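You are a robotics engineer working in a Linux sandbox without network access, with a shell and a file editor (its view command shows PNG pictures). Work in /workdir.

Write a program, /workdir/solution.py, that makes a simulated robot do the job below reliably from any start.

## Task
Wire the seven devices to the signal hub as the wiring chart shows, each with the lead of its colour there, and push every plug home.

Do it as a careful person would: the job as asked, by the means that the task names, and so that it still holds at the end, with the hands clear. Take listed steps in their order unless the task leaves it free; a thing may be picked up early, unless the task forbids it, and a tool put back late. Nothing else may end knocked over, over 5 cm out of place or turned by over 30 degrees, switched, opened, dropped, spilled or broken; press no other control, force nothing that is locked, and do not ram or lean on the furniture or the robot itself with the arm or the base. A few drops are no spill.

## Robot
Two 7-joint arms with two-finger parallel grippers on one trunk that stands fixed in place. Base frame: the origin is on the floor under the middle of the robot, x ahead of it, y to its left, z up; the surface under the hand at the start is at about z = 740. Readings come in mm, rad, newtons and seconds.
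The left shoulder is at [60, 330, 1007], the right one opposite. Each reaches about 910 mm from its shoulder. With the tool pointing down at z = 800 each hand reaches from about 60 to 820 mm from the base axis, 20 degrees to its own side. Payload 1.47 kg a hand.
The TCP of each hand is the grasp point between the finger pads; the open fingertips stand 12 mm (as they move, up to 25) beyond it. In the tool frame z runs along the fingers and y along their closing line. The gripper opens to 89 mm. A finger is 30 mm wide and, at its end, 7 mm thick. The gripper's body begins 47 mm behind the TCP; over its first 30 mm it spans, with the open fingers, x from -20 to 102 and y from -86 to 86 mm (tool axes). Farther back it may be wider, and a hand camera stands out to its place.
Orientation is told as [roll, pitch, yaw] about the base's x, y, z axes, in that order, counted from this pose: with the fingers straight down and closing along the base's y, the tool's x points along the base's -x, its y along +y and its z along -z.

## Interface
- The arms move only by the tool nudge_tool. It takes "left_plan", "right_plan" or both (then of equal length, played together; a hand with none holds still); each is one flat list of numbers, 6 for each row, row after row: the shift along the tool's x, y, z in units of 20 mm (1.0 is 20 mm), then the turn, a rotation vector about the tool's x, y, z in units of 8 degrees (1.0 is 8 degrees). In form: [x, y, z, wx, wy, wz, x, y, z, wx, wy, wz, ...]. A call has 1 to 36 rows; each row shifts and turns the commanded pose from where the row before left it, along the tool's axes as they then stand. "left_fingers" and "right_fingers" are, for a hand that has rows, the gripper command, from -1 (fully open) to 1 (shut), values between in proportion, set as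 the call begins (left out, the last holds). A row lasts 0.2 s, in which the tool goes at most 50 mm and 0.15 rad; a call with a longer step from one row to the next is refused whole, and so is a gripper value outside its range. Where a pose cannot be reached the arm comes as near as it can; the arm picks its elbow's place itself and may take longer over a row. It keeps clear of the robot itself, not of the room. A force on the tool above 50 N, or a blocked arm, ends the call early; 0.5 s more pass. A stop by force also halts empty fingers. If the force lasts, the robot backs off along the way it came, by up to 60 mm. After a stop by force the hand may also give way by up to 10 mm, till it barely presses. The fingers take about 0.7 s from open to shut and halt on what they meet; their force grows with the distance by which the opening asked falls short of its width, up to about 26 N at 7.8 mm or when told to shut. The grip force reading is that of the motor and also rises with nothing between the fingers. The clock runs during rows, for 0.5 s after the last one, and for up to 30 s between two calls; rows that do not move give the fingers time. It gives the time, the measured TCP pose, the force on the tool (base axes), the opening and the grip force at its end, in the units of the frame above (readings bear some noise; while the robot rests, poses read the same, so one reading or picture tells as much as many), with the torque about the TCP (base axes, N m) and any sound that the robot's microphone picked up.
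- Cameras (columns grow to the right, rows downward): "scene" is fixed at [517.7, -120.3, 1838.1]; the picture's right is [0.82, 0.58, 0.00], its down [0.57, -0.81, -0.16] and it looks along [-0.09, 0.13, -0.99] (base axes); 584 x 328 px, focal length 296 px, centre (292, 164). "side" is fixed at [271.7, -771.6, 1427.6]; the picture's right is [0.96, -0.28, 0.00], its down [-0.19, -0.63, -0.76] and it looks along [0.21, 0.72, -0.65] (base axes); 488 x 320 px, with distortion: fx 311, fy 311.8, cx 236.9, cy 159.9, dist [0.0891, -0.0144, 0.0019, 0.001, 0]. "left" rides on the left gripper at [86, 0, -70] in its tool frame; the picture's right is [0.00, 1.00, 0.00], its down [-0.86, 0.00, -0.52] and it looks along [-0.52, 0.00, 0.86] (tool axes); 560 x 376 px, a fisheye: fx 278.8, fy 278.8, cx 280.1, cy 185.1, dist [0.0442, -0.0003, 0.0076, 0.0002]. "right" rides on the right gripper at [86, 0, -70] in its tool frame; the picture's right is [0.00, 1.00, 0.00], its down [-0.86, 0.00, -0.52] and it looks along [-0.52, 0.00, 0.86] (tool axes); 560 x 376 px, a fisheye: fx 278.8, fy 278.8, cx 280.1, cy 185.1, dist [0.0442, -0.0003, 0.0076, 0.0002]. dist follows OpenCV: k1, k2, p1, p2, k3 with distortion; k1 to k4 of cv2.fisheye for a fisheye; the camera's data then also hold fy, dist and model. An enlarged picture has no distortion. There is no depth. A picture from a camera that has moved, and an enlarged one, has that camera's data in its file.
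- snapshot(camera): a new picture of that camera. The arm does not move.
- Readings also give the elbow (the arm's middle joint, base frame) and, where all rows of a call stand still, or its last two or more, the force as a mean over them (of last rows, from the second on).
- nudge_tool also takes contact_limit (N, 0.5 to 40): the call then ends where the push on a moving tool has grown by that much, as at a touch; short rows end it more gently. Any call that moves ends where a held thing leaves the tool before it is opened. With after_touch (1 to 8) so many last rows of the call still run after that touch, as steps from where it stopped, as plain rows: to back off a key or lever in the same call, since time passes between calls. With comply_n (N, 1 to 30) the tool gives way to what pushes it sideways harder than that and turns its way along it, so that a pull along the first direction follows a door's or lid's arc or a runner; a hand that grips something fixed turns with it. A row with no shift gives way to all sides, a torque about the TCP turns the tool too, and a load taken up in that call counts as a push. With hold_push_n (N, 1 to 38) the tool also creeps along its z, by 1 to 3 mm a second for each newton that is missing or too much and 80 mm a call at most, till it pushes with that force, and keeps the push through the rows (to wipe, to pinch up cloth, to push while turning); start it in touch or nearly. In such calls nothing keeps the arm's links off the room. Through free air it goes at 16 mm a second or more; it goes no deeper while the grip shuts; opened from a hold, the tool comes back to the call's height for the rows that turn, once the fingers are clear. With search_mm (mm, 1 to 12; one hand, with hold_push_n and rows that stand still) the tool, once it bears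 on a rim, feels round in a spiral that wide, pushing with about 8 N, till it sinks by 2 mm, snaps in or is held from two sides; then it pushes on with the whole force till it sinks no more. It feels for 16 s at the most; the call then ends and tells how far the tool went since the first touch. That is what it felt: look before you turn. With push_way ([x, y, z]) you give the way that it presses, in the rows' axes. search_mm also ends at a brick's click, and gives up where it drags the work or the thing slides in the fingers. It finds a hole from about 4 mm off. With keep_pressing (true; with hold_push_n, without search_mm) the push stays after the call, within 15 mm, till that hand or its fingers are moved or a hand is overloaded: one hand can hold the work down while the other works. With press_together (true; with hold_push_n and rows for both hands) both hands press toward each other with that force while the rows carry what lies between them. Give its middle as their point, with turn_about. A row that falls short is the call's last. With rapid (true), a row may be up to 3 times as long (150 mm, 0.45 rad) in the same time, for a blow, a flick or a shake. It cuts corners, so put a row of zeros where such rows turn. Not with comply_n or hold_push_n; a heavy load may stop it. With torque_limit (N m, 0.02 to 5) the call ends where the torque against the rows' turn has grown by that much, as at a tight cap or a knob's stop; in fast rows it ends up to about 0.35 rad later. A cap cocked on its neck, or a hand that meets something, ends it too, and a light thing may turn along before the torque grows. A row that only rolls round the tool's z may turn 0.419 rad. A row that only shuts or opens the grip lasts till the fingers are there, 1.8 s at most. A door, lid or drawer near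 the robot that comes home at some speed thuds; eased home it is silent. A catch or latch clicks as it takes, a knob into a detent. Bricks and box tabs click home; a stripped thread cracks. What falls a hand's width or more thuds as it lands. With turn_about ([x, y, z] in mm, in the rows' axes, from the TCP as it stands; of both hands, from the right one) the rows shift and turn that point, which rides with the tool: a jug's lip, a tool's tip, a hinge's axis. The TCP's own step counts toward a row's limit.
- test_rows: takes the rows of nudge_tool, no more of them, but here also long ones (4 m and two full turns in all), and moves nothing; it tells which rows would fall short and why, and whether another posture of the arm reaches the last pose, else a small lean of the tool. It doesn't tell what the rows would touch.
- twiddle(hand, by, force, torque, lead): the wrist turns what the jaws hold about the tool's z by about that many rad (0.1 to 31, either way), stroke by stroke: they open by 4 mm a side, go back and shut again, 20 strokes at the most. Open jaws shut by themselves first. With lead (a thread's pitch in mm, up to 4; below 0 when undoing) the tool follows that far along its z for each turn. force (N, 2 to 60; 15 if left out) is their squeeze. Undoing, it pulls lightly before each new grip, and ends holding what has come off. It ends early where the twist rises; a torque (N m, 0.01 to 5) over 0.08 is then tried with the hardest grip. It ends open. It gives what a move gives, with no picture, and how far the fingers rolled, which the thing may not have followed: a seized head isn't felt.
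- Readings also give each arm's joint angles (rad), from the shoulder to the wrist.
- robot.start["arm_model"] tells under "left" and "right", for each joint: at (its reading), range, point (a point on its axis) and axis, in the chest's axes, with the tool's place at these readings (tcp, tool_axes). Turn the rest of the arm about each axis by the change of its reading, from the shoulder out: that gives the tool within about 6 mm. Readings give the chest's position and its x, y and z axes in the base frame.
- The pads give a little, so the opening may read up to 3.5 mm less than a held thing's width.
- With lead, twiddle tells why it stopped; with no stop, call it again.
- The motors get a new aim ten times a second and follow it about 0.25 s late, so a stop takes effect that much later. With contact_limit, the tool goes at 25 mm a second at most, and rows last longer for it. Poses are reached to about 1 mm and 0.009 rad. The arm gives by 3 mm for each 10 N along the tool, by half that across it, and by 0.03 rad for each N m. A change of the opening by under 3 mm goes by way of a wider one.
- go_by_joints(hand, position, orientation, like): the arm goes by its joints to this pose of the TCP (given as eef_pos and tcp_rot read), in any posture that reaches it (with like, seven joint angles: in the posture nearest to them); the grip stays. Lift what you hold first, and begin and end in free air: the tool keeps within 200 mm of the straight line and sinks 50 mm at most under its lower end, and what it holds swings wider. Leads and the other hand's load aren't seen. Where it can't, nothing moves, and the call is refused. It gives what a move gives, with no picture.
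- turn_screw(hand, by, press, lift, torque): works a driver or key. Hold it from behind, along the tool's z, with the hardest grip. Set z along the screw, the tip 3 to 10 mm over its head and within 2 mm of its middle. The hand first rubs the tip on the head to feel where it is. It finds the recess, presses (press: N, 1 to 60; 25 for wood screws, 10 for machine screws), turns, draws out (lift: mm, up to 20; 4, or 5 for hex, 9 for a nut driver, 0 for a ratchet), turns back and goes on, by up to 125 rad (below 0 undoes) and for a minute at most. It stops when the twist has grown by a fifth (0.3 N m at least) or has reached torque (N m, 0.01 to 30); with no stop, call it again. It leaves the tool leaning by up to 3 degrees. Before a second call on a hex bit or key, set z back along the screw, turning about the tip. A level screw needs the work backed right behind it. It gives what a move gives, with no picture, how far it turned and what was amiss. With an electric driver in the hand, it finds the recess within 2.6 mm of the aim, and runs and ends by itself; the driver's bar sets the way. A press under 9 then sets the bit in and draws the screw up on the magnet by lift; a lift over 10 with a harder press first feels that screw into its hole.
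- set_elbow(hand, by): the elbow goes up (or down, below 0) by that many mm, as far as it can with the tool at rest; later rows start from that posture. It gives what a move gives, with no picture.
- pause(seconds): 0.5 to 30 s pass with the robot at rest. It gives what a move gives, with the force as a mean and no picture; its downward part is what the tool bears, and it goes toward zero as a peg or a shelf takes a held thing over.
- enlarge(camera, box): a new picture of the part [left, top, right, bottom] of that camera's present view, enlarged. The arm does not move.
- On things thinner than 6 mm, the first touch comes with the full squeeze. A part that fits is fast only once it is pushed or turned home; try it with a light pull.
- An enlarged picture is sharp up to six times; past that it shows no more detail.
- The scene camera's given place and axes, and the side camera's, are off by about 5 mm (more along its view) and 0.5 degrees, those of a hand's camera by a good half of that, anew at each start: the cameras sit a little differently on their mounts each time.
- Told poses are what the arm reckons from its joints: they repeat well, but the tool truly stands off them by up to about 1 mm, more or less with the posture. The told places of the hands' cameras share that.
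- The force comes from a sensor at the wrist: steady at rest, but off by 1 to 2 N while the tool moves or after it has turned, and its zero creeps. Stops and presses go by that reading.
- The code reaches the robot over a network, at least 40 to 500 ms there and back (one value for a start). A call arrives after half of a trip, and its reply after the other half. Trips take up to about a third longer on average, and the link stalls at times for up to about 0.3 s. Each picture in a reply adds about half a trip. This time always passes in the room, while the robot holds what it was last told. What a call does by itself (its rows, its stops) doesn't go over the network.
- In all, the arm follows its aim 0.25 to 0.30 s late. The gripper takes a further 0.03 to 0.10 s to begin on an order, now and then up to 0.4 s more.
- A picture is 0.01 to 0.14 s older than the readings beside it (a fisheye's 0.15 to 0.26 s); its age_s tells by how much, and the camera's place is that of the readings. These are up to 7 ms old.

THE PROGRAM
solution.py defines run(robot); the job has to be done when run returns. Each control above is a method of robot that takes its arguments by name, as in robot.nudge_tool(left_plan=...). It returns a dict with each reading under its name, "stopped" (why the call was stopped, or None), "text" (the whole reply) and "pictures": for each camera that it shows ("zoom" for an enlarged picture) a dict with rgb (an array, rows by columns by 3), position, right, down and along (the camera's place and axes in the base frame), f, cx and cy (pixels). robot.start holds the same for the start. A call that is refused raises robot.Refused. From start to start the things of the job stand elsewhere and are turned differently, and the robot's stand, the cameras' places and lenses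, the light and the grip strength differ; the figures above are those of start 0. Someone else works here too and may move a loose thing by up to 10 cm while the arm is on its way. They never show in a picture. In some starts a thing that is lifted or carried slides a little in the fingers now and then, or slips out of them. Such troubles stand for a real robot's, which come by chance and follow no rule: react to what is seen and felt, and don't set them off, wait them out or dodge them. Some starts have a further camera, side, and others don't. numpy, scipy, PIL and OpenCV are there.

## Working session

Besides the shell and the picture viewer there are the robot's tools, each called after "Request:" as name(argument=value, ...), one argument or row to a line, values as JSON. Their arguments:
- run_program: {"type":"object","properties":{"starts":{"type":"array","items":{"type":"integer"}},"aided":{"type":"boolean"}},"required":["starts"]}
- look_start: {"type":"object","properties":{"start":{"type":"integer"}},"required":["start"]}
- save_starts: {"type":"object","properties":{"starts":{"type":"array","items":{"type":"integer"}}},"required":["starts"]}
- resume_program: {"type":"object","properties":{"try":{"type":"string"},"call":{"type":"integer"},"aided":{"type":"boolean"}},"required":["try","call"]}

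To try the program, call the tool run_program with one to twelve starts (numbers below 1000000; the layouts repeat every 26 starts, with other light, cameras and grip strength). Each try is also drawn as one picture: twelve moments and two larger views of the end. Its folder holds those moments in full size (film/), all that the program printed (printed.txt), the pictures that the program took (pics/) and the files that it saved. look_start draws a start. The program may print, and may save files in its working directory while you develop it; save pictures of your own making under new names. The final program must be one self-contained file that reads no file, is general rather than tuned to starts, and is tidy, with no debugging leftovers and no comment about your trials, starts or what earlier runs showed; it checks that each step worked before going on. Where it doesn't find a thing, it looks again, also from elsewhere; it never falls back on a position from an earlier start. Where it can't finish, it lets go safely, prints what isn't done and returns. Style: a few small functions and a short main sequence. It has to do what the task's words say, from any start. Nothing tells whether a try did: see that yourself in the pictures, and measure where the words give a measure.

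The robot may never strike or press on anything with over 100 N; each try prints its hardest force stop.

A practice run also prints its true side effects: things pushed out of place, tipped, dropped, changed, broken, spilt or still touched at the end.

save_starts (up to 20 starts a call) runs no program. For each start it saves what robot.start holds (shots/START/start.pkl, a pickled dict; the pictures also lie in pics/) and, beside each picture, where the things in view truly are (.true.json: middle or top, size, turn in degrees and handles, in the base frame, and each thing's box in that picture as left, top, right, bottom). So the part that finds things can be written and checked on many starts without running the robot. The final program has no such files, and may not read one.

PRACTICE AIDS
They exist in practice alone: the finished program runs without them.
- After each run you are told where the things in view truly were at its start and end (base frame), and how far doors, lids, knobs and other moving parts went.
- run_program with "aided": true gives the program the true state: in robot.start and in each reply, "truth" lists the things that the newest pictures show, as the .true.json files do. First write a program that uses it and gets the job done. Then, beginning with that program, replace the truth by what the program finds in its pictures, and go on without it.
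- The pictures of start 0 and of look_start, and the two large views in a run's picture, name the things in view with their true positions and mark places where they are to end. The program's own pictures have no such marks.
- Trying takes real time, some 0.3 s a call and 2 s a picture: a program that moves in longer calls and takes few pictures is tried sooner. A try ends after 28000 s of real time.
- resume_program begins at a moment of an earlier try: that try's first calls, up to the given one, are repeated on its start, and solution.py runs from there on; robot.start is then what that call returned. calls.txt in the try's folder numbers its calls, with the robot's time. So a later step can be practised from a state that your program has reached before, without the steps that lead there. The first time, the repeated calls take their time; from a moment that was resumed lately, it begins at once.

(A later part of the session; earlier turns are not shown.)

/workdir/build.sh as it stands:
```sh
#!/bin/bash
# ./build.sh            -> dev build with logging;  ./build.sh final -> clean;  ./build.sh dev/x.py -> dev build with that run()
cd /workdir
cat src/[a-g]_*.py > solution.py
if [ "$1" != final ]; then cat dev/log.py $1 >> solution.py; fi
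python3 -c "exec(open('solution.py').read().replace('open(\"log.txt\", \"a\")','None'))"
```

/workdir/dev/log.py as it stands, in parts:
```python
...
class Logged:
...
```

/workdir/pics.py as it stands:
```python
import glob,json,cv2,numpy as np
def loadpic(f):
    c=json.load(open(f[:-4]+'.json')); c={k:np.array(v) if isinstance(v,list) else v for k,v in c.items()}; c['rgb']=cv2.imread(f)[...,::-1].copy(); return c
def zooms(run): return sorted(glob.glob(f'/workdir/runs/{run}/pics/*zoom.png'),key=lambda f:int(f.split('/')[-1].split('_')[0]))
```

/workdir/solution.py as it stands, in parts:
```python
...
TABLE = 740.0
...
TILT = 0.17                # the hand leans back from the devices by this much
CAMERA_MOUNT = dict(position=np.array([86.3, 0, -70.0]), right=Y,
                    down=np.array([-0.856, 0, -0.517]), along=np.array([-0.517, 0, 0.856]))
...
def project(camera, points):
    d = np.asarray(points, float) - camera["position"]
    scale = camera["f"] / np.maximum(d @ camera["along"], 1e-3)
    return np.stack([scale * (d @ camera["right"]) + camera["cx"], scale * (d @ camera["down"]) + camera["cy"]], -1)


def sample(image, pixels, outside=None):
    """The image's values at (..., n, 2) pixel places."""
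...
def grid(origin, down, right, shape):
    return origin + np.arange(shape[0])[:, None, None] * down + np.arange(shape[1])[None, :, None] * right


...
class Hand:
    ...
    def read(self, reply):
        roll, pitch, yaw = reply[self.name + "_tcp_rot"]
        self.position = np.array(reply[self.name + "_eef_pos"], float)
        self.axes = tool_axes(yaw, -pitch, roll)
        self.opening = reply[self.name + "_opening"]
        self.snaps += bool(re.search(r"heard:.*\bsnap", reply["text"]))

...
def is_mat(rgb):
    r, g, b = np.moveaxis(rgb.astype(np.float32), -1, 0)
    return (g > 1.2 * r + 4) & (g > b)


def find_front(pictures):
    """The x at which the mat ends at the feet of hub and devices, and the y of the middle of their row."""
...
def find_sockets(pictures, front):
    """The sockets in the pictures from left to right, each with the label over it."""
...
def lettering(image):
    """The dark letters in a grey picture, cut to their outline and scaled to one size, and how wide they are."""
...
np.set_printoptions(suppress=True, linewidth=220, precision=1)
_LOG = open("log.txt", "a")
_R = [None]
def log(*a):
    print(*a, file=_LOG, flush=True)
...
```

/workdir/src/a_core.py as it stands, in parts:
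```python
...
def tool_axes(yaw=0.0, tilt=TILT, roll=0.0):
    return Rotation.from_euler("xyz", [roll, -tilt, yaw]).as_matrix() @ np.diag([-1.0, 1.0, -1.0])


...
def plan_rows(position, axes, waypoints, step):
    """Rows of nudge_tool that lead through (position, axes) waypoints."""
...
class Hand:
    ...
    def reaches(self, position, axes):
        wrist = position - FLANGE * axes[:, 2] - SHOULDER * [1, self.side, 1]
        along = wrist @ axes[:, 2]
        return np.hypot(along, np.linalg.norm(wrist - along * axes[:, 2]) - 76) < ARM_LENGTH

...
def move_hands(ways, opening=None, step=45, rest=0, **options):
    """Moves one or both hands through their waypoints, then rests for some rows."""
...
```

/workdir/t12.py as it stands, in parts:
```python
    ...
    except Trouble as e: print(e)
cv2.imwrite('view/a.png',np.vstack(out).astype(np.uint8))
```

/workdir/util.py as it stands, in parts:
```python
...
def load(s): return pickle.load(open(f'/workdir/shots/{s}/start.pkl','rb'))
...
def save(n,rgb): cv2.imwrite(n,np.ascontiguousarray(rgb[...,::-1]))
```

Request:
run_program(
  starts=[6,7,13,16,19,22],
)

```text
start 6: the program crashed; ended at 79 s after 60 calls; force stops 0; side effects: none; picture: runs/015_start6/film.png
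truly, at the start (base frame, mm): white lead middle [355.0, 332.0, 743.0]; white plug middle [493.0, 352.0, 747.0], turned -93.0 degrees; white plug middle [490.0, 298.0, 747.0], turned -93.0 degrees; orange lead middle [402.0, 236.0, 743.0]; orange plug middle [538.0, 264.0, 747.0], turned -90.0 degrees; orange plug middle [539.0, 210.0, 747.0], turned -90.0 degrees; black lead middle [363.0, 109.0, 743.0]; black plug middle [502.0, 130.0, 747.0], turned -93.0 degrees; black plug middle [499.0, 76.0, 748.0], turned -92.0 degrees; yellow lead middle [400.0, 66.0, 744.0]; yellow plug middle [539.0, 28.0, 747.0], turned -115.0 degrees; yellow plug middle [506.0, -17.0, 747.0], turned -113.0 degrees; grey lead middle [426.0, -127.0, 743.0]; grey plug middle [559.0, -84.0, 747.0], turned -83.0 degrees; grey plug middle [566.0, -138.0, 747.0], turned -83.0 degrees; blue lead middle [414.0, -205.0, 743.0]
truly, at the end (base frame, mm): white lead middle [355.0, 332.0, 743.0]; white plug middle [493.0, 352.0, 747.0], turned -93.0 degrees; white plug middle [490.0, 298.0, 747.0], turned -93.0 degrees; orange lead middle [402.0, 236.0, 743.0]; orange plug middle [538.0, 264.0, 747.0], turned -90.0 degrees; orange plug middle [539.0, 210.0, 747.0], turned -90.0 degrees; black lead middle [363.0, 109.0, 743.0]; black plug middle [502.0, 130.0, 747.0], turned -93.0 degrees; black plug middle [499.0, 76.0, 748.0], turned -92.0 degrees; yellow lead middle [400.0, 66.0, 744.0]; yellow plug middle [539.0, 28.0, 747.0], turned -115.0 degrees; yellow plug middle [506.0, -17.0, 747.0], turned -113.0 degrees; grey lead middle [426.0, -127.0, 743.0]; grey plug middle [559.0, -84.0, 747.0], turned -83.0 degrees; grey plug middle [566.0, -138.0, 747.0], turned -83.0 degrees; blue lead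 middle [414.0, -205.0, 743.0]
Looking again: the chart's entries do not match the labels
Looking again: the chart's entries do not match the labels
Looking again: the chart's entries do not match the labels
Looking again: the chart's entries do not match the labels
[]
Traceback (most recent call last):
  File "solution.py", line 959, in run
    b = Bench(hands, sockets); b.look_at_mat(); print(len(b.plugs)); b.burdens(LEADS)
  File "solution.py", line 697, in __init__
    self.front, self.middle, _ = np.mean([sockets[0].centre, sockets[-1].centre], 0)
                                          ~~~~~~~^^^
IndexError: list index out of range

start 7: the program ran to its end; ended at 19 s after 20 calls; force stops 0; side effects: none; picture: runs/015_start7/film.png
truly, at the start (base frame, mm): white lead middle [284.0, 307.0, 743.0]; white plug middle [411.0, 366.0, 747.0], turned -76.0 degrees; white plug middle [424.0, 314.0, 747.0], turned -76.0 degrees; orange lead middle [372.0, 230.0, 745.0]; orange plug middle [490.0, 296.0, 747.0], turned -78.0 degrees; orange plug middle [514.0, 246.0, 747.0], turned -81.0 degrees; black lead middle [374.0, 203.0, 744.0]; black plug middle [512.0, 189.0, 748.0], turned -104.0 degrees; black plug middle [499.0, 137.0, 747.0], turned -107.0 degrees; yellow lead middle [396.0, -25.0, 743.0]; yellow plug middle [510.0, 55.0, 747.0], turned -66.0 degrees; yellow plug middle [532.0, 5.0, 747.0], turned -66.0 degrees; grey lead middle [362.0, -141.0, 743.0]; grey plug middle [482.0, -71.0, 747.0], turned -71.0 degrees; grey plug middle [500.0, -122.0, 747.0], turned -71.0 degrees; blue lead middle [304.0, -240.0, 744.0]
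truly, at the end (base frame, mm): white lead middle [284.0, 307.0, 743.0]; white plug middle [411.0, 366.0, 747.0], turned -76.0 degrees; white plug middle [424.0, 314.0, 747.0], turned -76.0 degrees; orange lead middle [372.0, 230.0, 745.0]; orange plug middle [490.0, 296.0, 747.0], turned -78.0 degrees; orange plug middle [514.0, 246.0, 747.0], turned -81.0 degrees; black lead middle [374.0, 203.0, 744.0]; black plug middle [512.0, 189.0, 748.0], turned -104.0 degrees; black plug middle [499.0, 137.0, 747.0], turned -107.0 degrees; yellow lead middle [396.0, -25.0, 743.0]; yellow plug middle [510.0, 55.0, 747.0], turned -66.0 degrees; yellow plug middle [532.0, 5.0, 747.0], turned -66.0 degrees; grey lead middle [362.0, -141.0, 743.0]; grey plug middle [482.0, -71.0, 747.0], turned -71.0 degrees; grey plug middle [500.0, -122.0, 747.0], turned -71.0 degrees; blue lead middle [304.0, -240.0, 744.0]
['ora', 'yel', 'blu', 'yel', 'ora', 'bla', 'blu', 'red', 'gre', 'whi', 'bla', 'red', 'whi', 'gre']
14

start 13: the program ran to its end; ended at 26 s after 20 calls; force stops 0; side effects: none; picture: runs/015_start13/film.png
truly, at the start (base frame, mm): white lead middle [467.0, 271.0, 743.0]; white plug middle [571.0, 365.0, 747.0], turned -67.0 degrees; white plug middle [597.0, 318.0, 748.0], turned -64.0 degrees; orange lead middle [479.0, 282.0, 745.0]; orange plug middle [616.0, 271.0, 747.0], turned -105.0 degrees; orange plug middle [605.0, 219.0, 747.0], turned -106.0 degrees; black lead middle [437.0, 143.0, 743.0]; black plug middle [575.0, 164.0, 747.0], turned -93.0 degrees; black plug middle [573.0, 110.0, 747.0], turned -93.0 degrees; yellow lead middle [455.0, 37.0, 743.0]; yellow plug middle [594.0, 42.0, 747.0], turned -99.0 degrees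; yellow plug middle [586.0, -11.0, 747.0], turned -99.0 degrees; grey lead middle [493.0, -125.0, 743.0]; grey plug middle [628.0, -85.0, 747.0], turned -85.0 degrees; grey plug middle [632.0, -139.0, 747.0], turned -85.0 degrees; blue lead middle [386.0, -218.0, 743.0]
truly, at the end (base frame, mm): white lead middle [467.0, 271.0, 743.0]; white plug middle [571.0, 365.0, 747.0], turned -67.0 degrees; white plug middle [597.0, 318.0, 748.0], turned -64.0 degrees; orange lead middle [479.0, 282.0, 745.0]; orange plug middle [616.0, 271.0, 747.0], turned -105.0 degrees; orange plug middle [605.0, 219.0, 747.0], turned -106.0 degrees; black lead middle [437.0, 143.0, 743.0]; black plug middle [575.0, 164.0, 747.0], turned -93.0 degrees; black plug middle [573.0, 110.0, 747.0], turned -93.0 degrees; yellow lead middle [455.0, 37.0, 743.0]; yellow plug middle [594.0, 42.0, 747.0], turned -99.0 degrees; yellow plug middle [586.0, -11.0, 747.0], turned -99.0 degrees; grey lead middle [493.0, -125.0, 743.0]; grey plug middle [628.0, -85.0, 747.0], turned -85.0 degrees; grey plug middle [632.0, -139.0, 747.0], turned -85.0 degrees; blue lead middle [386.0, -218.0, 743.0]
['ora', 'yel', 'blu', 'yel', 'ora', 'bla', 'blu', 'red', 'gre', 'whi', 'bla', 'red', 'whi', 'gre']
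14

start 16: the program ran to its end; ended at 79 s after 65 calls; force stops 0; side effects: none; picture: runs/015_start16/film.png
truly, at the start (base frame, mm): white lead middle [381.0, 463.0, 743.0]; white plug middle [513.0, 417.0, 747.0], turned -120.0 degrees; white plug middle [486.0, 370.0, 747.0], turned -120.0 degrees; orange lead middle [395.0, 335.0, 743.0]; orange plug middle [534.0, 318.0, 747.0], turned -108.0 degrees; orange plug middle [517.0, 267.0, 747.0], turned -108.0 degrees; black lead middle [343.0, 179.0, 743.0]; black plug middle [483.0, 171.0, 747.0], turned -104.0 degrees; black plug middle [470.0, 119.0, 747.0], turned -104.0 degrees; yellow lead middle [373.0, -28.0, 744.0]; yellow plug middle [505.0, 23.0, 747.0], turned -78.0 degrees; yellow plug middle [510.0, -33.0, 747.0], turned -83.0 degrees; grey lead middle [383.0, -96.0, 744.0]; grey plug middle [521.0, -84.0, 747.0], turned -95.0 degrees; grey plug middle [518.0, -138.0, 747.0], turned -97.0 degrees; blue lead middle [310.0, -119.0, 744.0]
truly, at the end (base frame, mm): white lead middle [381.0, 463.0, 743.0]; white plug middle [513.0, 417.0, 747.0], turned -120.0 degrees; white plug middle [486.0, 370.0, 747.0], turned -120.0 degrees; orange lead middle [395.0, 335.0, 743.0]; orange plug middle [534.0, 318.0, 747.0], turned -108.0 degrees; orange plug middle [517.0, 267.0, 747.0], turned -108.0 degrees; black lead middle [343.0, 179.0, 743.0]; black plug middle [483.0, 171.0, 747.0], turned -104.0 degrees; black plug middle [470.0, 119.0, 747.0], turned -104.0 degrees; yellow lead middle [373.0, -28.0, 744.0]; yellow plug middle [505.0, 23.0, 747.0], turned -78.0 degrees; yellow plug middle [510.0, -33.0, 747.0], turned -83.0 degrees; grey lead middle [383.0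, -96.0, 744.0]; grey plug middle [521.0, -84.0, 747.0], turned -95.0 degrees; grey plug middle [518.0, -138.0, 747.0], turned -97.0 degrees; blue lead middle [310.0, -119.0, 744.0]
Looking again: the chart's entries do not match the labels
Looking again: the chart's entries do not match the labels
Looking again: the chart's entries do not match the labels
['ora', 'yel', 'blu', 'yel', 'ora', 'bla', 'blu', 'red', 'gre', 'whi', 'bla', 'red', 'whi', 'gre']
14

start 19: the program crashed; ended at 51 s after 36 calls; force stops 0; side effects: none; picture: runs/015_start19/film.png
truly, at the start (base frame, mm): white lead middle [391.0, 351.0, 743.0]; white plug middle [525.0, 391.0, 747.0], turned -84.0 degrees; white plug middle [531.0, 338.0, 747.0], turned -84.0 degrees; orange lead middle [437.0, 273.0, 743.0]; orange plug middle [576.0, 280.0, 747.0], turned -98.0 degrees; orange plug middle [568.0, 226.0, 747.0], turned -98.0 degrees; black lead middle [396.0, 174.0, 743.0]; black plug middle [540.0, 175.0, 747.0], turned -93.0 degrees; black plug middle [520.0, 123.0, 747.0], turned -102.0 degrees; yellow lead middle [394.0, 87.0, 743.0]; yellow plug middle [527.0, 64.0, 747.0], turned -105.0 degrees; yellow plug middle [515.0, 10.0, 747.0], turned -116.0 degrees; grey lead middle [439.0, -108.0, 743.0]; grey plug middle [563.0, -45.0, 747.0], turned -74.0 degrees; grey plug middle [578.0, -97.0, 747.0], turned -74.0 degrees; blue lead middle [374.0, -237.0, 743.0]
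truly, at the end (base frame, mm): white lead middle [391.0, 351.0, 743.0]; white plug middle [525.0, 391.0, 747.0], turned -84.0 degrees; white plug middle [531.0, 338.0, 747.0], turned -84.0 degrees; orange lead middle [437.0, 273.0, 743.0]; orange plug middle [576.0, 280.0, 747.0], turned -98.0 degrees; orange plug middle [568.0, 226.0, 747.0], turned -98.0 degrees; black lead middle [396.0, 174.0, 743.0]; black plug middle [540.0, 175.0, 747.0], turned -93.0 degrees; black plug middle [520.0, 123.0, 747.0], turned -102.0 degrees; yellow lead middle [394.0, 87.0, 743.0]; yellow plug middle [527.0, 64.0, 747.0], turned -105.0 degrees; yellow plug middle [515.0, 10.0, 747.0], turned -116.0 degrees; grey lead middle [439.0, -108.0, 743.0]; grey plug middle [563.0, -45.0, 747.0], turned -74.0 degrees; grey plug middle [578.0, -97.0, 747.0], turned -74.0 degrees; blue lead middle [374.0, -237.0, 743.0]
Looking again: the chart's entries do not match the labels
Looking again: the chart's entries do not match the labels
Looking again: the hub and the devices are not in view
Looking again: the hub and the devices are not in view
[]
Traceback (most recent call last):
  File "solution.py", line 959, in run
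    b = Bench(hands, sockets); b.look_at_mat(); print(len(b.plugs)); b.burdens(LEADS)
  File "solution.py", line 697, in __init__
    self.front, self.middle, _ = np.mean([sockets[0].centre, sockets[-1].centre], 0)
                                          ~~~~~~~^^^
IndexError: list index out of range

start 22: the program ran to its end; ended at 25 s after 20 calls; force stops 0; side effects: none; picture: runs/015_start22/film.png
truly, at the start (base frame, mm): white lead middle [311.0, 214.0, 743.0]; white plug middle [442.0, 263.0, 747.0], turned -81.0 degrees; white plug middle [450.0, 210.0, 747.0], turned -81.0 degrees; orange lead middle [299.0, 137.0, 744.0]; orange plug middle [437.0, 158.0, 747.0], turned -92.0 degrees; orange plug middle [434.0, 104.0, 748.0], turned -92.0 degrees; black lead middle [344.0, 90.0, 743.0]; black plug middle [472.0, 33.0, 747.0], turned -125.0 degrees; black plug middle [440.0, -11.0, 747.0], turned -125.0 degrees; yellow lead middle [368.0, -103.0, 743.0]; yellow plug middle [503.0, -67.0, 747.0], turned -86.0 degrees; yellow plug middle [506.0, -121.0, 747.0], turned -86.0 degrees; grey lead middle [274.0, -132.0, 742.0]; grey plug middle [407.0, -89.0, 747.0], turned -83.0 degrees; grey plug middle [413.0, -143.0, 747.0], turned -83.0 degrees; blue lead middle [365.0, -352.0, 743.0]
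truly, at the end (base frame, mm): white lead middle [311.0, 214.0, 743.0]; white plug middle [442.0, 263.0, 747.0], turned -81.0 degrees; white plug middle [450.0, 210.0, 747.0], turned -81.0 degrees; orange lead middle [299.0, 137.0, 744.0]; orange plug middle [437.0, 158.0, 747.0], turned -92.0 degrees; orange plug middle [434.0, 104.0, 748.0], turned -92.0 degrees; black lead middle [344.0, 90.0, 743.0]; black plug middle [472.0, 33.0, 747.0], turned -125.0 degrees; black plug middle [440.0, -11.0, 747.0], turned -125.0 degrees; yellow lead middle [368.0, -103.0, 743.0]; yellow plug middle [503.0, -67.0, 747.0], turned -86.0 degrees; yellow plug middle [506.0, -121.0, 747.0], turned -86.0 degrees; grey lead middle [274.0, -132.0, 742.0]; grey plug middle [407.0, -89.0, 747.0], turned -83.0 degrees; grey plug middle [413.0, -143.0, 747.0], turned -83.0 degrees; blue lead middle [365.0, -352.0, 743.0]
['ora', 'yel', 'blu', 'yel', 'ora', 'bla', 'blu', 'red', 'gre', 'whi', 'bla', 'red', 'whi', 'gre']
14
```

```bash
cd /workdir && wc -l src/* && cat > labs.py <<'E'
import pickle,glob,sys,re
exec(open('solution.py').read().replace('open("log.txt", "a")','None'))
out=[]
for a in sys.argv[1:]:
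  for f in sorted(glob.glob(f'runs/{a}/labels*.pkl')):
    lab,col,ent=pickle.load(open(f,'rb'))
    def n(i): i=cv2.resize(i,None,fx=40/len(i),fy=40/len(i)); return np.clip((i-i.min())/(np.ptp(i)+1e-6)*255,0,255)
    r=[np.hstack([n(e) for e in ent]),np.hstack([n(q)[:,(0 if k<3 or k>9 else 40):(None if k<3 or k>9 else -40)] for k,q in enumerate(lab)])]
    out+=[np.pad(a[:,:1500],((1,1),(0,max(0,1500-a.shape[1])))) for a in r]
    try:
        labels=[lettering(l) for l in lab]
        L=np.array([[shape @ other - 0.5 * abs(np.log(width / ow)) for other, ow in labels] for shape, width in map(lettering, ent)])
        r,m=linear_sum_assignment(-L); print(f,len(lab),m,(L[r,m]*100).round().astype(int))
    except Trouble as e: print(f,e)
cv2.imwrite('view/a.png',np.vstack(out).astype(np.uint8))
E
python3 labs.py '015_*'; grep -h CHART runs/015_*/log.txt | head -50 | tr '\n' ' '
```

```text
  214 src/a_core.py
   90 src/b_row.py
   85 src/c_chart.py
  109 src/d_leads.py
   65 src/e_fit.py
  282 src/f_work.py
   31 src/g_main.py
  876 total
runs/015_start13/labels15.pkl 14 [ 0  1  2 10 11 12 13  4  3  6  5  7  9  8] [96 96 98 94 92 96 65 95 94 81 96 86 89 88]
runs/015_start16/labels15.pkl 13 [ 0  1  2 10 11 12  4  3  6  5  7  9  8] [97 30 99 18 97 98 84 91 95 95 93 96 92]
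runs/015_start16/labels30.pkl 13 [ 0  1  2 10 12 11  4  3  6  5  7  9  8] [97 99 98 -7 97 14 86 87 93 93 95 95 89]
runs/015_start16/labels45.pkl 13 [ 0  1  2 10 11 12  4  3  6  5  7  9  8] [97 98 98 19 97 96 83 89 96 89 92 97 91]
runs/015_start16/labels60.pkl 14 [ 0  1  2 10 11 12 13  4  3  6  5  7  9  8] [96 96 98 92 99 97 98 86 86 94 86 89 96 91]
runs/015_start19/labels15.pkl 14 [ 0  1  2 10 11 12 13  4  3  6  5  7  9  8] [98 27 98 97 -3 24 98 89 93 92 87 80 93 86]
runs/015_start19/labels30.pkl 14 [ 0  1  2 10 11 12 13  4  3  6  5  7  9  8] [95 26 98 97  3 98 99 85 89 91 89 87 93 88]
runs/015_start22/labels15.pkl 14 [ 0  1  2 10 11 12 13  4  3  6  5  7  9  8] [95 95 97 95 98 99 98 94 90 95 94 89 92 90]
runs/015_start6/labels15.pkl 14 [ 0  1  2 11 10 12 13  4  3  6  5  7  9  8] [96 99 -6  7 -4 98 97 92 90 89 91 86 93 84]
runs/015_start6/labels30.pkl 14 [ 0  1  2 10 11 12 13  4  3  6  5  7  9  8] [95 24 -2 99 96 98 97 86 89 89 88 80 95 91]
runs/015_start6/labels45.pkl 14 [ 0  1  2 10 11 12 13  4  3  6  5  7  9  8] [95 26 98 97 99 97 96 87 92 92 92 87 95 93]
runs/015_start6/labels60.pkl 14 [ 0  1  2 10 11 12 13  4  3  6  5  7  9  8] [96 26 96 -1 95 98 97 87 90 91 85 87 93 92]
runs/015_start7/labels15.pkl 14 [ 0  1  2 10 11 12 13  4  3  6  5  7  9  8] [95 97 95 97 96 96 95 97 98 98 95 92 96 95]
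CHART [844.5 133.4 888.8] [  5.4 -30.4] CHART [844.7 133.6 889. ] [  5.3 -30.2] CHART [744.2 -48.9 890.8] [  3.2 -29.9] CHART [744.3 -48.8 891. ] [  3.2 -29.9] CHART [744.2 -49.4 891.1] [  3.1 -29.9] CHART [744.  -49.2 891.1] [  3.1 -29.8] CHART [745.2 -48.6 890.1] [  3.1 -29.9] CHART [745.1 -48.5 890.4] [  3.1 -30. ] CHART [744.3 -49.5 890.7] [  3.1 -29.8] CHART [744.  -49.3 891.2] [  3.2 -29.8] CHART [805.7 -81.3 888.1] [  3.8 -30.1] CHART [805.5 -81.1 888.3] [  3.8 -30.1] CHART [805.9 -81.1 892.2] [  4.  -29.8] CHART [805.8 -81.  892.2] [  4.  -29.8] CHART [758.2  16.6 889.3] [-10.2 -30.1] CHART [758.2  16.6 889.5] [-10.2 -30.1] CHART [ 803.6 -117.3  890.4] [ -0.3 -29.7] CHART [ 803.6 -117.3  890.4] [ -0.3 -29.7] CHART [ 803.3 -118.4  890.2] [ -0.3 -29.6] CHART [ 803.3 -118.4  890.6] [ -0.2 -29.6] CHART [ 802.7 -119.4  889.1] [ -0.4 -30. ] CHART [ 803.  -119.6  889.5] [ -0.5 -30. ] CHART [ 803.7 -119.2  890. ] [ -0.4 -29.6] CHART [ 803.9 -119.4  890.2] [ -0.4 -29.7] CHART [791.1 149.4 889.3] [ -1.1 -30.3] CHART [791.3 149.5 889.3] [ -1.  -30.3] 
```

View /workdir/view/a.png

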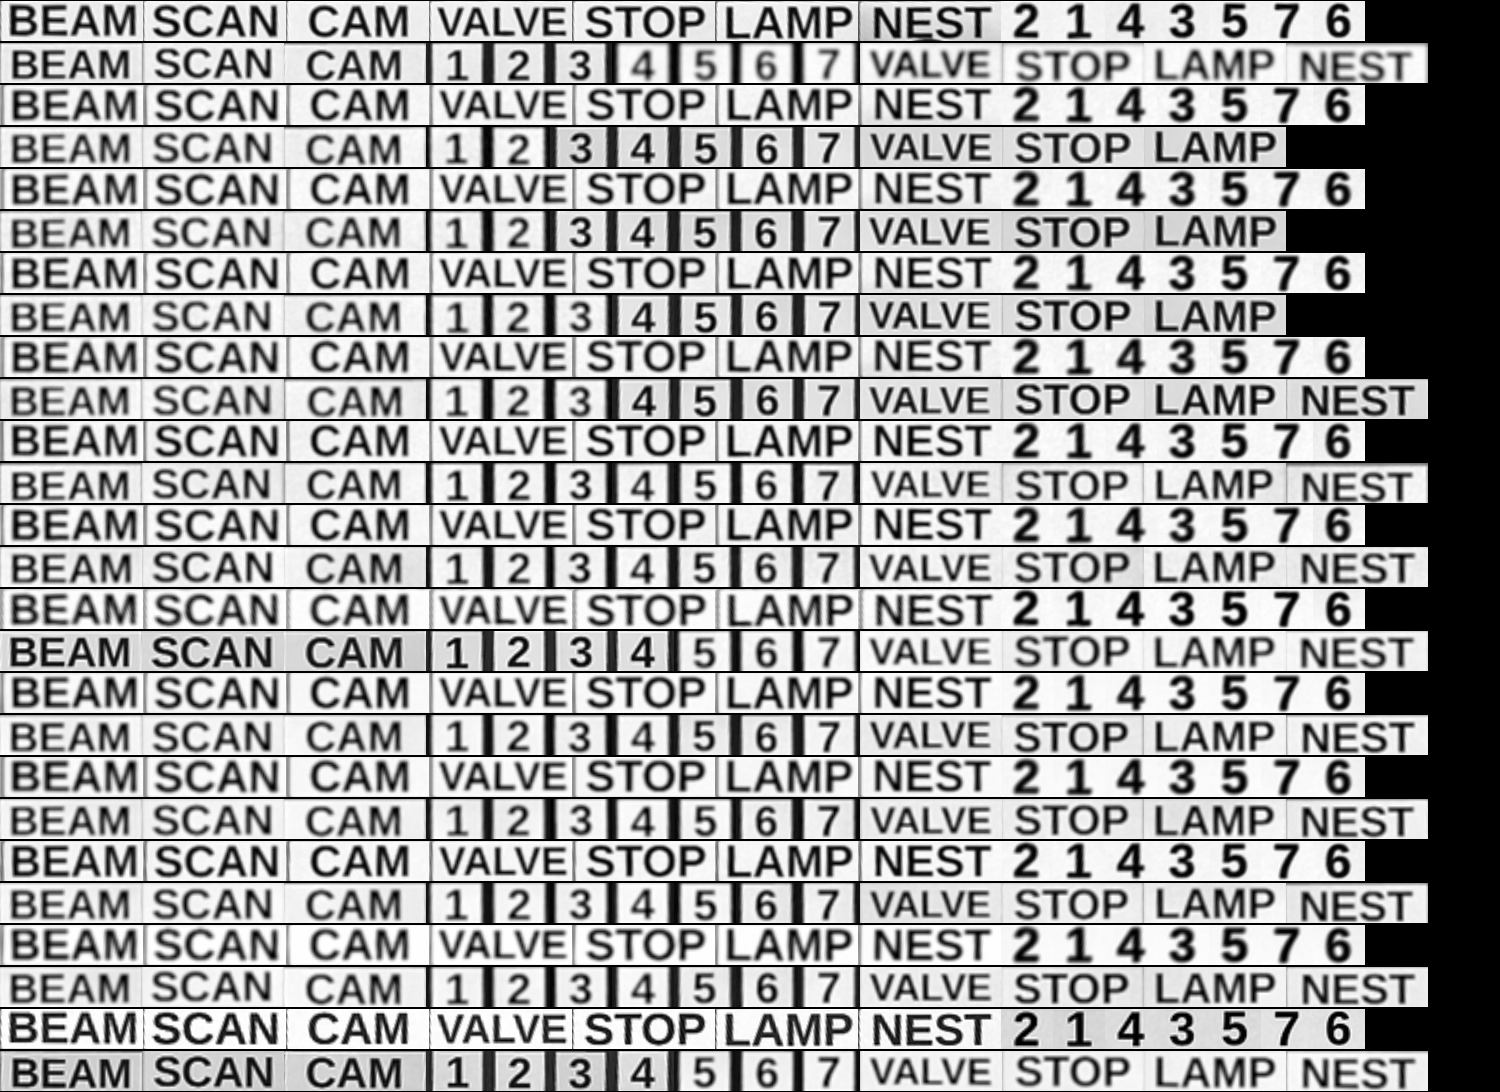

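```bash
cd /workdir && cat > t13.py <<'E'
exec(open('solution.py').read().replace('open("log.txt", "a")','None'))
from pics import *; from util import save
z=zooms('015_start16'); P=[loadpic(f) for f in z[:8]]
print(find_front(P[:2]), [p['position'] for p in P[4:]])
print([s.centre for s in find_sockets(P[4:8],583)])
z=zooms('015_start19'); Q=[loadpic(f) for f in z[20:24]]
save('view/a.png',np.vstack([np.hstack([p['rgb'][::-1,::-1] for p in (P[0],P[1],P[7])]),np.hstack([p['rgb'][::-1,::-1] for p in Q[:3]])]))
E
python3 t13.py; grep SOCKETS -A2 runs/015_start16/log.txt;  grep SOCKETS -A2 runs/015_start13/log.txt
```

```text
(np.float64(584.0), np.float64(28.0)) [array([354. , 317.3, 860.2]), array([352.4, -66.2, 859.1]), array([354.3, 257.3, 860.3]), array([ 352.7, -143.8,  859. ])]
[array([583. , 375.3, 775.5]), array([583. , 306.8, 775.5]), array([583. , 236.3, 775.5]), array([583. , 169.8, 776. ]), array([583. , 132.8, 776. ]), array([583. ,  94.8, 773. ]), array([583. ,  55.8, 773. ]), array([583. ,  16.8, 772.5]), array([583. , -22.2, 772.5]), array([583. , -61.7, 772.5]), array([ 583. , -129.3,  772. ]), array([ 583. , -201.3,  772. ]), array([ 583. , -273.8,  771.5])]
SOCKETS ['ora', 'yel', 'blu', 'yel', 'ora', 'bla', 'blu', 'red', 'gre', 'whi', 'bla', 'red', 'whi', 'gre'] [[ 583.   583.   583.   583.   583.   583.   583.   583.   583.   583.   583.   583.   583.   583. ]
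 [ 375.8  305.8  236.2  167.7  129.7   91.7   55.8   17.3  -20.7  -59.2 -126.8 -196.8 -267.3 -337.8]
 [ 773.5  773.5  774.5  774.5  774.5  775.   773.   773.   772.5  772.5  773.   772.5  772.5  772.5]]
SOCKETS ['ora', 'yel', 'blu', 'yel', 'ora', 'bla', 'blu', 'red', 'gre', 'whi', 'bla', 'red', 'whi', 'gre'] [[ 682.6  682.6  682.6  682.6  682.6  682.6  682.6  682.6  682.6  682.6  682.6  682.6  682.6  682.6]
 [ 378.1  308.6  237.9  169.9  131.9   93.9   55.    17.   -21.5  -59.5 -126.7 -196.7 -267.2 -337.7]
 [ 773.   772.5  773.5  773.5  773.5  773.5  773.   773.   773.   772.5  773.   773.5  773.   773.5]]
```

View /workdir/view/a.png

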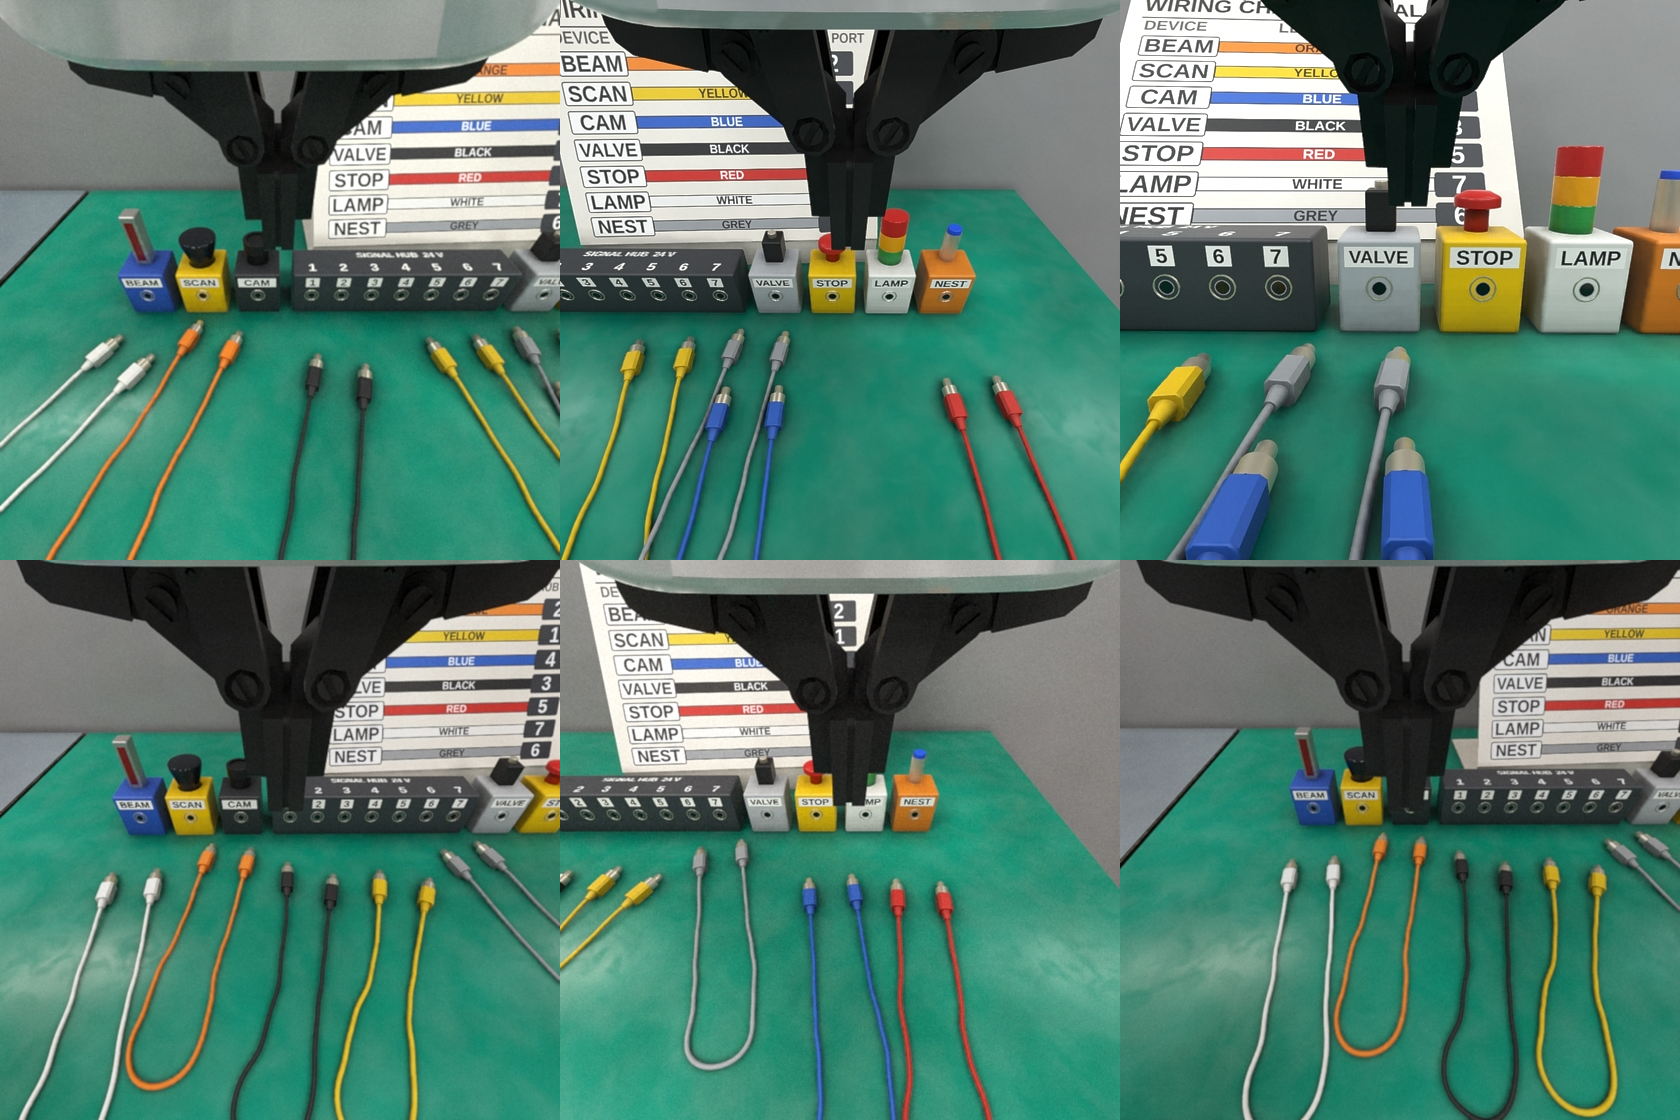

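```bash
cd /workdir && head -20 runs/015_start16/log.txt | cut -c1-330; cat > t13.py <<'E'
exec(open('solution.py').read().replace('open("log.txt", "a")','None'))
from pics import *; from util import save
z=zooms('015_start19'); Q=[loadpic(f) for f in z[20:22]]
points = grid(np.array([450, 650, TABLE]), X, -2 * Y, (400, 650))
mat = seen = 0
for picture in Q:
    pixels = project(picture, points)
    inside = sample(np.ones(picture["rgb"].shape[:2], np.float32), pixels, 0) > 0.99
    mat, seen = mat + (is_mat(sample(picture["rgb"], pixels)) & inside), seen + inside
mat = (mat > 0).astype(np.float32)
drop = cv2.filter2D(mat, -1, np.r_[np.ones(12), -np.ones(12)][:, None] / 12) * (seen > 0)
row = int(np.argmax(drop.sum(1))); print(row+450,(drop[row]>0.7).sum(),drop.sum(1)[170:200])
cv2.imwrite('view/a.png',(mat[::-1]*255).astype(np.uint8))
E
python3 t13.py
```

```text
   #1 t2 l rows5 {'left_fingers': 1.0, 'right_fingers': 1.0} at [419.8, 209.8, 1000.0] [0.0, -0.26, 0.002] F[0.3, 0.2, 0.3] op0.0  
   #1 t2 r rows5 {'left_fingers': 1.0, 'right_fingers': 1.0} at [420.4, -210.0, 999.2] [-0.004, -0.257, 0.0] F[0.1, 0.5, 0.2] op0.0  
   #2 enlarge {'camera': 'left', 'box': [92, 0, 468, 376]} 
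   #3 enlarge {'camera': 'right', 'box': [93, 0, 469, 376]} 
   #4 t4 l rows6 {'left_fingers': -0.35, 'right_fingers': -0.35} at [354.0, 250.8, 849.8] [0.003, -0.002, -0.002] F[0.2, 0.1, 0.1] op60.1  
   #4 t4 r rows6 {'left_fingers': -0.35, 'right_fingers': -0.35} at [354.5, -249.8, 850.6] [0.005, 0.0, 0.0] F[0.1, 0.1, 0.0] op60.1  
   #5 enlarge {'camera': 'left', 'box': [160, 136, 400, 376]} 
   #6 enlarge {'camera': 'right', 'box': [160, 136, 400, 376]} 
   #7 t7 l rows8 {'left_fingers': 1.0, 'right_fingers': 1.0} at [464.0, 317.4, 870.8] [-0.004, -0.777, 0.002] F[0.0, 0.2, 0.1] op0.0  
   #7 t7 r rows8 {'left_fingers': 1.0, 'right_fingers': 1.0} at [463.5, -65.8, 870.8] [-0.003, -0.784, 0.003] F[0.0, 1.4, 0.2] op0.0  
   #8 enlarge {'camera': 'left', 'box': [111, 0, 450, 339]} 
   #9 enlarge {'camera': 'right', 'box': [111, 0, 450, 339]} 
   #10 t10 l rows7 {'left_fingers': 1.0, 'right_fingers': 1.0} at [464.5, 258.2, 870.8] [-0.002, -0.777, 0.0] F[0.1, 0.1, 0.3] op0.0  ["left hand out of reach, approached as far as the arm can: row 2 (row 2: the arm would meet the robot's body; short by 18.0 mm and 0.0 rad)"]
   #10 t10 r rows7 {'left_fingers': 1.0, 'right_fingers': 1.0} at [463.8, -143.6, 870.5] [-0.003, -0.784, 0.003] F[-0.2, 1.8, 0.4] op0.0  ["left hand out of reach, approached as far as the arm can: row 2 (row 2: the arm would meet the robot's body; short by 18.0 mm and 0.0 rad)"]
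   #11 enlarge {'camera': 'left', 'box': [111, 0, 450, 340]} 
   #12 enlarge {'camera': 'right', 'box': [111, 0, 450, 339]} 
   #13 t16 l rows11 {} at [463.3, 54.3, 1113.4] [-0.002, -0.801, -0.003] F[0.3, 0.2, 0.2] op0.0  
   #13 t16 r rows11 {} at [399.9, -450.0, 1099.1] [0.002, -0.004, -0.002] F[-0.2, 0.1, 0.0] op0.0  
   #14 enlarge {'camera': 'left', 'box': [93, 0, 469, 376]} 
CHART [744.2 -48.9 890.8] [  3.2 -29.9]
638 125 [ -0.6   4.4   9.7  14.1  19.5  27.9  36.4  50.1  64.2  78.2  94.  111.1 128.3 143.3 158.5 171.2 185.8 194.2 199.5 197.6 195.  190.6 187.2 177.5 162.1 147.7 132.5 119.2 105.2  94. ]
```

View /workdir/view/a.png

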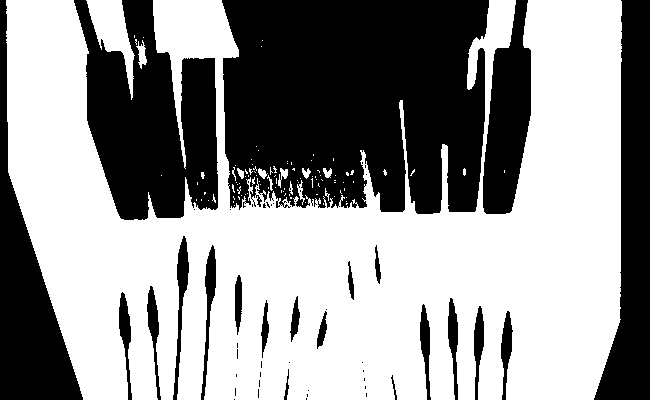

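```bash
cd /workdir && cat > dev/reach.py <<'E'

def run(robot):
    robot = Logged(robot)
    left, right = hands = Hand(robot, "left"), Hand(robot, "right")
    left.other, right.other = right, left
    move_hands({left: [(np.array([400, 235, 1070.]), tool_axes(0, 0))], right: [(np.array([400, -450, 1100.]), tool_axes(0, 0))]}, rest=1)
    first = True
    for name, z, tilt, yaw in (("survey", 871, 0.78, 0), ("survey2", 900, 0.55, 0), ("pick", 770, 0.17, 0), ("pick+", 770, 0.17, 0.7), ("pick-", 770, 0.17, -0.5), ("cable", 767, 0, 1.57),
                               ("hang", 1320, 1.0, 0), ("mid", 1170, 0.8, 0), ("low", 1000, 0.4, 0), ("chart", 1113, 0.8, 0)):
        log(name)
        for x in (290, 340, 400, 460, 530, 610, 710):
            line = ""
            for y in range(550, -351, -75):
                goal, axes = np.array([x, y, z], float), tool_axes(yaw, tilt)
                rows = plan_rows(left.position, left.axes, [(goal, axes)], 60)
                r = robot.robot.test_rows(left_plan=np.concatenate(rows).tolist())
                t = r["text"]
                if first or (x, y) == (460, 100): log("    >", t[:500]); first = False
                line += (" B" if "body" in t else " J" if "joint" in t and "short" in t else " x" if "short by" in t else " .") + ("+" if left.reaches(goal, axes) else " ")
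            log(x, line)
E
./build.sh dev/reach.py
```

```text
(no output)
```

Request:
run_program(
  starts=[16],
)

```text
start 16: the program ran to its end; ended at 152 s after 911 calls; force stops 0; side effects: none; picture: runs/016_start16/film.png
truly, at the start (base frame, mm): white lead middle [381.0, 463.0, 743.0]; white plug middle [513.0, 417.0, 747.0], turned -120.0 degrees; white plug middle [486.0, 370.0, 747.0], turned -120.0 degrees; orange lead middle [395.0, 335.0, 743.0]; orange plug middle [534.0, 318.0, 747.0], turned -108.0 degrees; orange plug middle [517.0, 267.0, 747.0], turned -108.0 degrees; black lead middle [343.0, 179.0, 743.0]; black plug middle [483.0, 171.0, 747.0], turned -104.0 degrees; black plug middle [470.0, 119.0, 747.0], turned -104.0 degrees; yellow lead middle [373.0, -28.0, 744.0]; yellow plug middle [505.0, 23.0, 747.0], turned -78.0 degrees; yellow plug middle [510.0, -33.0, 747.0], turned -83.0 degrees; grey lead middle [383.0, -96.0, 744.0]; grey plug middle [521.0, -84.0, 747.0], turned -95.0 degrees; grey plug middle [518.0, -138.0, 747.0], turned -97.0 degrees; blue lead middle [310.0, -119.0, 744.0]
truly, at the end (base frame, mm): white lead middle [381.0, 463.0, 743.0]; white plug middle [513.0, 417.0, 747.0], turned -120.0 degrees; white plug middle [486.0, 370.0, 747.0], turned -120.0 degrees; orange lead middle [395.0, 335.0, 743.0]; orange plug middle [534.0, 318.0, 747.0], turned -108.0 degrees; orange plug middle [517.0, 267.0, 747.0], turned -108.0 degrees; black lead middle [343.0, 179.0, 743.0]; black plug middle [483.0, 171.0, 747.0], turned -104.0 degrees; black plug middle [470.0, 119.0, 747.0], turned -104.0 degrees; yellow lead middle [373.0, -28.0, 744.0]; yellow plug middle [505.0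, 23.0, 747.0], turned -78.0 degrees; yellow plug middle [510.0, -33.0, 747.0], turned -83.0 degrees; grey lead middle [383.0, -96.0, 744.0]; grey plug middle [521.0, -84.0, 747.0], turned -95.0 degrees; grey plug middle [518.0, -138.0, 747.0], turned -97.0 degrees; blue lead middle [310.0, -119.0, 744.0]
```

```bash
cd /workdir && cut -c1-420 runs/016_start16/log.txt
```

```text
   #1 t2 l rows8 {} at [399.9, 235.0, 1069.4] [0.0, 0.0, 0.0] F[0.2, 0.0, 0.2] op88.9  
   #1 t2 r rows8 {} at [400.1, -449.9, 1098.9] [0.0, 0.0, 0.0] F[0.2, -0.2, -0.1] op88.9  
survey
    > left hand would fall short: row 6, 7 (row 6: joint 2, 7 at its end (1 is at the shoulder); short by 24.0 mm and 0.052 rad; another posture of the arm reaches the last pose)
290  J+ J+ J+ J+ J+ J+ .+ .+ .+ .+ .+ x+ x+
340  J+ J+ J+ J+ J+ .+ .+ .+ .+ .+ .+ .+ x+
400  .+ .+ .+ .+ .+ .+ .+ .+ .+ .+ .+ .+ . 
    > every row is in reach
460  .+ .+ .+ .+ .+ .+ .+ .+ .+ .+ .+ .+ . 
530  .+ .+ .+ .+ .+ .+ .+ .+ .+ .+ .+ .+ x 
610  .+ .+ .+ .+ .+ .+ .+ .+ .+ .+ .+ .  x 
710  .+ .+ .+ .+ .+ .+ .+ .+ .+ .+ .  x  x 
survey2
290  J+ J+ J+ J+ J+ .+ .+ .+ .+ .+ .+ .+ .+
340  .+ .+ .+ .+ .+ .+ .+ .+ .+ .+ .+ .+ . 
400  .+ .+ .+ .+ .+ .+ .+ .+ .+ .+ .+ .+ . 
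    > every row is in reach
460  .+ .+ .+ .+ .+ .+ .+ .+ .+ .+ .+ .+ x 
530  .+ .+ .+ .+ .+ .+ .+ .+ .+ .+ .+ .  x 
610  .+ .+ .+ .+ .+ .+ .+ .+ .+ .+ .+ x  x 
710  .+ .+ .+ .+ .+ .+ .+ .+ .+ .  x  x  x 
pick
290  .+ .+ .+ .+ .+ .+ .+ .+ .+ .+ .+ .+ . 
340  .+ .+ .+ .+ .+ .+ .+ .+ .+ .+ .+ .+ . 
400  .+ .+ .+ .+ .+ .+ .+ .+ .+ .+ .+ .+ x 
    > every row is in reach
460  .+ .+ .+ .+ .+ .+ .+ .+ .+ .+ .+ .  x 
530  .+ .+ .+ .+ .+ .+ .+ .+ .+ .+ .+ x  x 
610  .+ .+ .+ .+ .+ .+ .+ .+ .+ .+ x  x  x 
710  .+ .+ .+ .+ .+ .+ .+ .+ .  x  x  x  x 
pick+
290  .+ .+ .+ .+ .+ .+ .+ .+ .+ .+ .+ .+ x 
340  .+ .+ .+ .+ .+ .+ .+ .+ .+ .+ .+ .+ x 
400  .+ .+ .+ .+ .+ .+ .+ .+ .+ .+ .+ .  x 
    > every row is in reach
460  .+ .+ .+ .+ .+ .+ .+ .+ .+ .+ .+ x  x 
530  .+ .+ .+ .+ .+ .+ .+ .+ .+ .+ .  x  x 
610  .+ .+ .+ .+ .+ .+ .+ .+ .+ .  x  x  x 
710  .+ .+ .+ .+ .+ .+ .+ .  x  x  x  x  x 
pick-
290  J+ J+ J+ .+ .+ .+ .+ .+ .+ .+ .+ .+ .+
340  J+ J+ .+ .+ .+ .+ .+ .+ .+ .+ .+ .+ . 
400  J+ J+ .+ .+ .+ .+ .+ .+ .+ .+ .+ .+ . 
    > every row is in reach
460  J+ J+ .+ .+ .+ .+ .+ .+ .+ .+ .+ .+ x 
530  J+ J+ .+ .+ .+ .+ .+ .+ .+ .+ .+ x  x 
610  J+ J+ .+ .+ .+ .+ .+ .+ .+ .+ .  x  x 
710  J+ J+ J+ .+ .+ .+ .+ .+ .  x  x  x  x 
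cable
290  .+ .+ .+ .+ .+ .+ .+ .+ .+ .+ .+ .+ . 
340  .+ .+ .+ .+ .+ .+ .+ .+ .+ .+ .+ .+ x 
400  .+ .+ .+ .+ .+ .+ .+ .+ .+ .+ .+ .+ x 
    > every row is in reach
460  .+ .+ .+ .+ .+ .+ .+ .+ .+ .+ .+ .  x 
530  .+ .+ .+ .+ .+ .+ .+ .+ .+ .+ .  x  x 
610  .+ .+ .+ .+ .+ .+ .+ .+ .+ .  x  x  x 
710  .+ .+ .+ .+ .+ .+ .+ .  x  x  x  x  x 
hang
290  .+ .+ .+ .+ .+ .+ .+ .+ .+ .+ .+ x  x 
340  .+ .+ .+ .+ .+ .+ .+ .+ .+ .+ .+ x  x 
400  .+ .+ .+ .+ .+ .+ .+ .+ .+ .+ .  x  x 
    > every row is in reach
460  .+ .+ .+ .+ .+ .+ .+ .+ .+ .+ .  x  x 
530  .+ .+ .+ .+ .+ .+ .+ .+ .+ .+ x  x  x 
610  .+ .+ .+ .+ .+ .+ .+ .+ .+ .  x  x  x 
710  .+ .+ .+ .+ .+ .+ .+ .+ x  x  x  x  x 
mid
290  .+ .+ .+ .+ .+ .+ .+ .+ .+ .+ .+ .+ x 
340  .+ .+ .+ .+ .+ .+ .+ .+ .+ .+ .+ .  x 
400  .+ .+ .+ .+ .+ .+ .+ .+ .+ .+ .+ .  x 
    > every row is in reach
460  .+ .+ .+ .+ .+ .+ .+ .+ .+ .+ .+ x  x 
530  .+ .+ .+ .+ .+ .+ .+ .+ .+ .+ .+ x  x 
610  .+ .+ .+ .+ .+ .+ .+ .+ .+ .+ x  x  x 
710  .+ .+ .+ .+ .+ .+ .+ .+ .+ x  x  x  x 
low
290  .+ .+ .+ .+ .+ .+ .+ .+ .+ .+ .+ .+ x 
340  .+ .+ .+ .+ .+ .+ .+ .+ .+ .+ .+ .+ x 
400  .+ .+ .+ .+ .+ .+ .+ .+ .+ .+ .+ .+ x 
    > every row is in reach
460  .+ .+ .+ .+ .+ .+ .+ .+ .+ .+ .+ .  x 
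530  .+ .+ .+ .+ .+ .+ .+ .+ .+ .+ .+ x  x 
610  .+ .+ .+ .+ .+ .+ .+ .+ .+ .+ x  x  x 
710  .+ .+ .+ .+ .+ .+ .+ .+ .  x  x  x  x 
chart
290  .+ .+ .+ .+ .+ .+ .+ .+ .+ .+ .+ .+ x 
340  .+ .+ .+ .+ .+ .+ .+ .+ .+ .+ .+ .+ x 
400  .+ .+ .+ .+ .+ .+ .+ .+ .+ .+ .+ .+ x 
    > every row is in reach
460  .+ .+ .+ .+ .+ .+ .+ .+ .+ .+ .+ .  x 
530  .+ .+ .+ .+ .+ .+ .+ .+ .+ .+ .+ .  x 
610  .+ .+ .+ .+ .+ .+ .+ .+ .+ .+ .  x  x 
710  .+ .+ .+ .+ .+ .+ .+ .+ .+ .  x  x  x 
```

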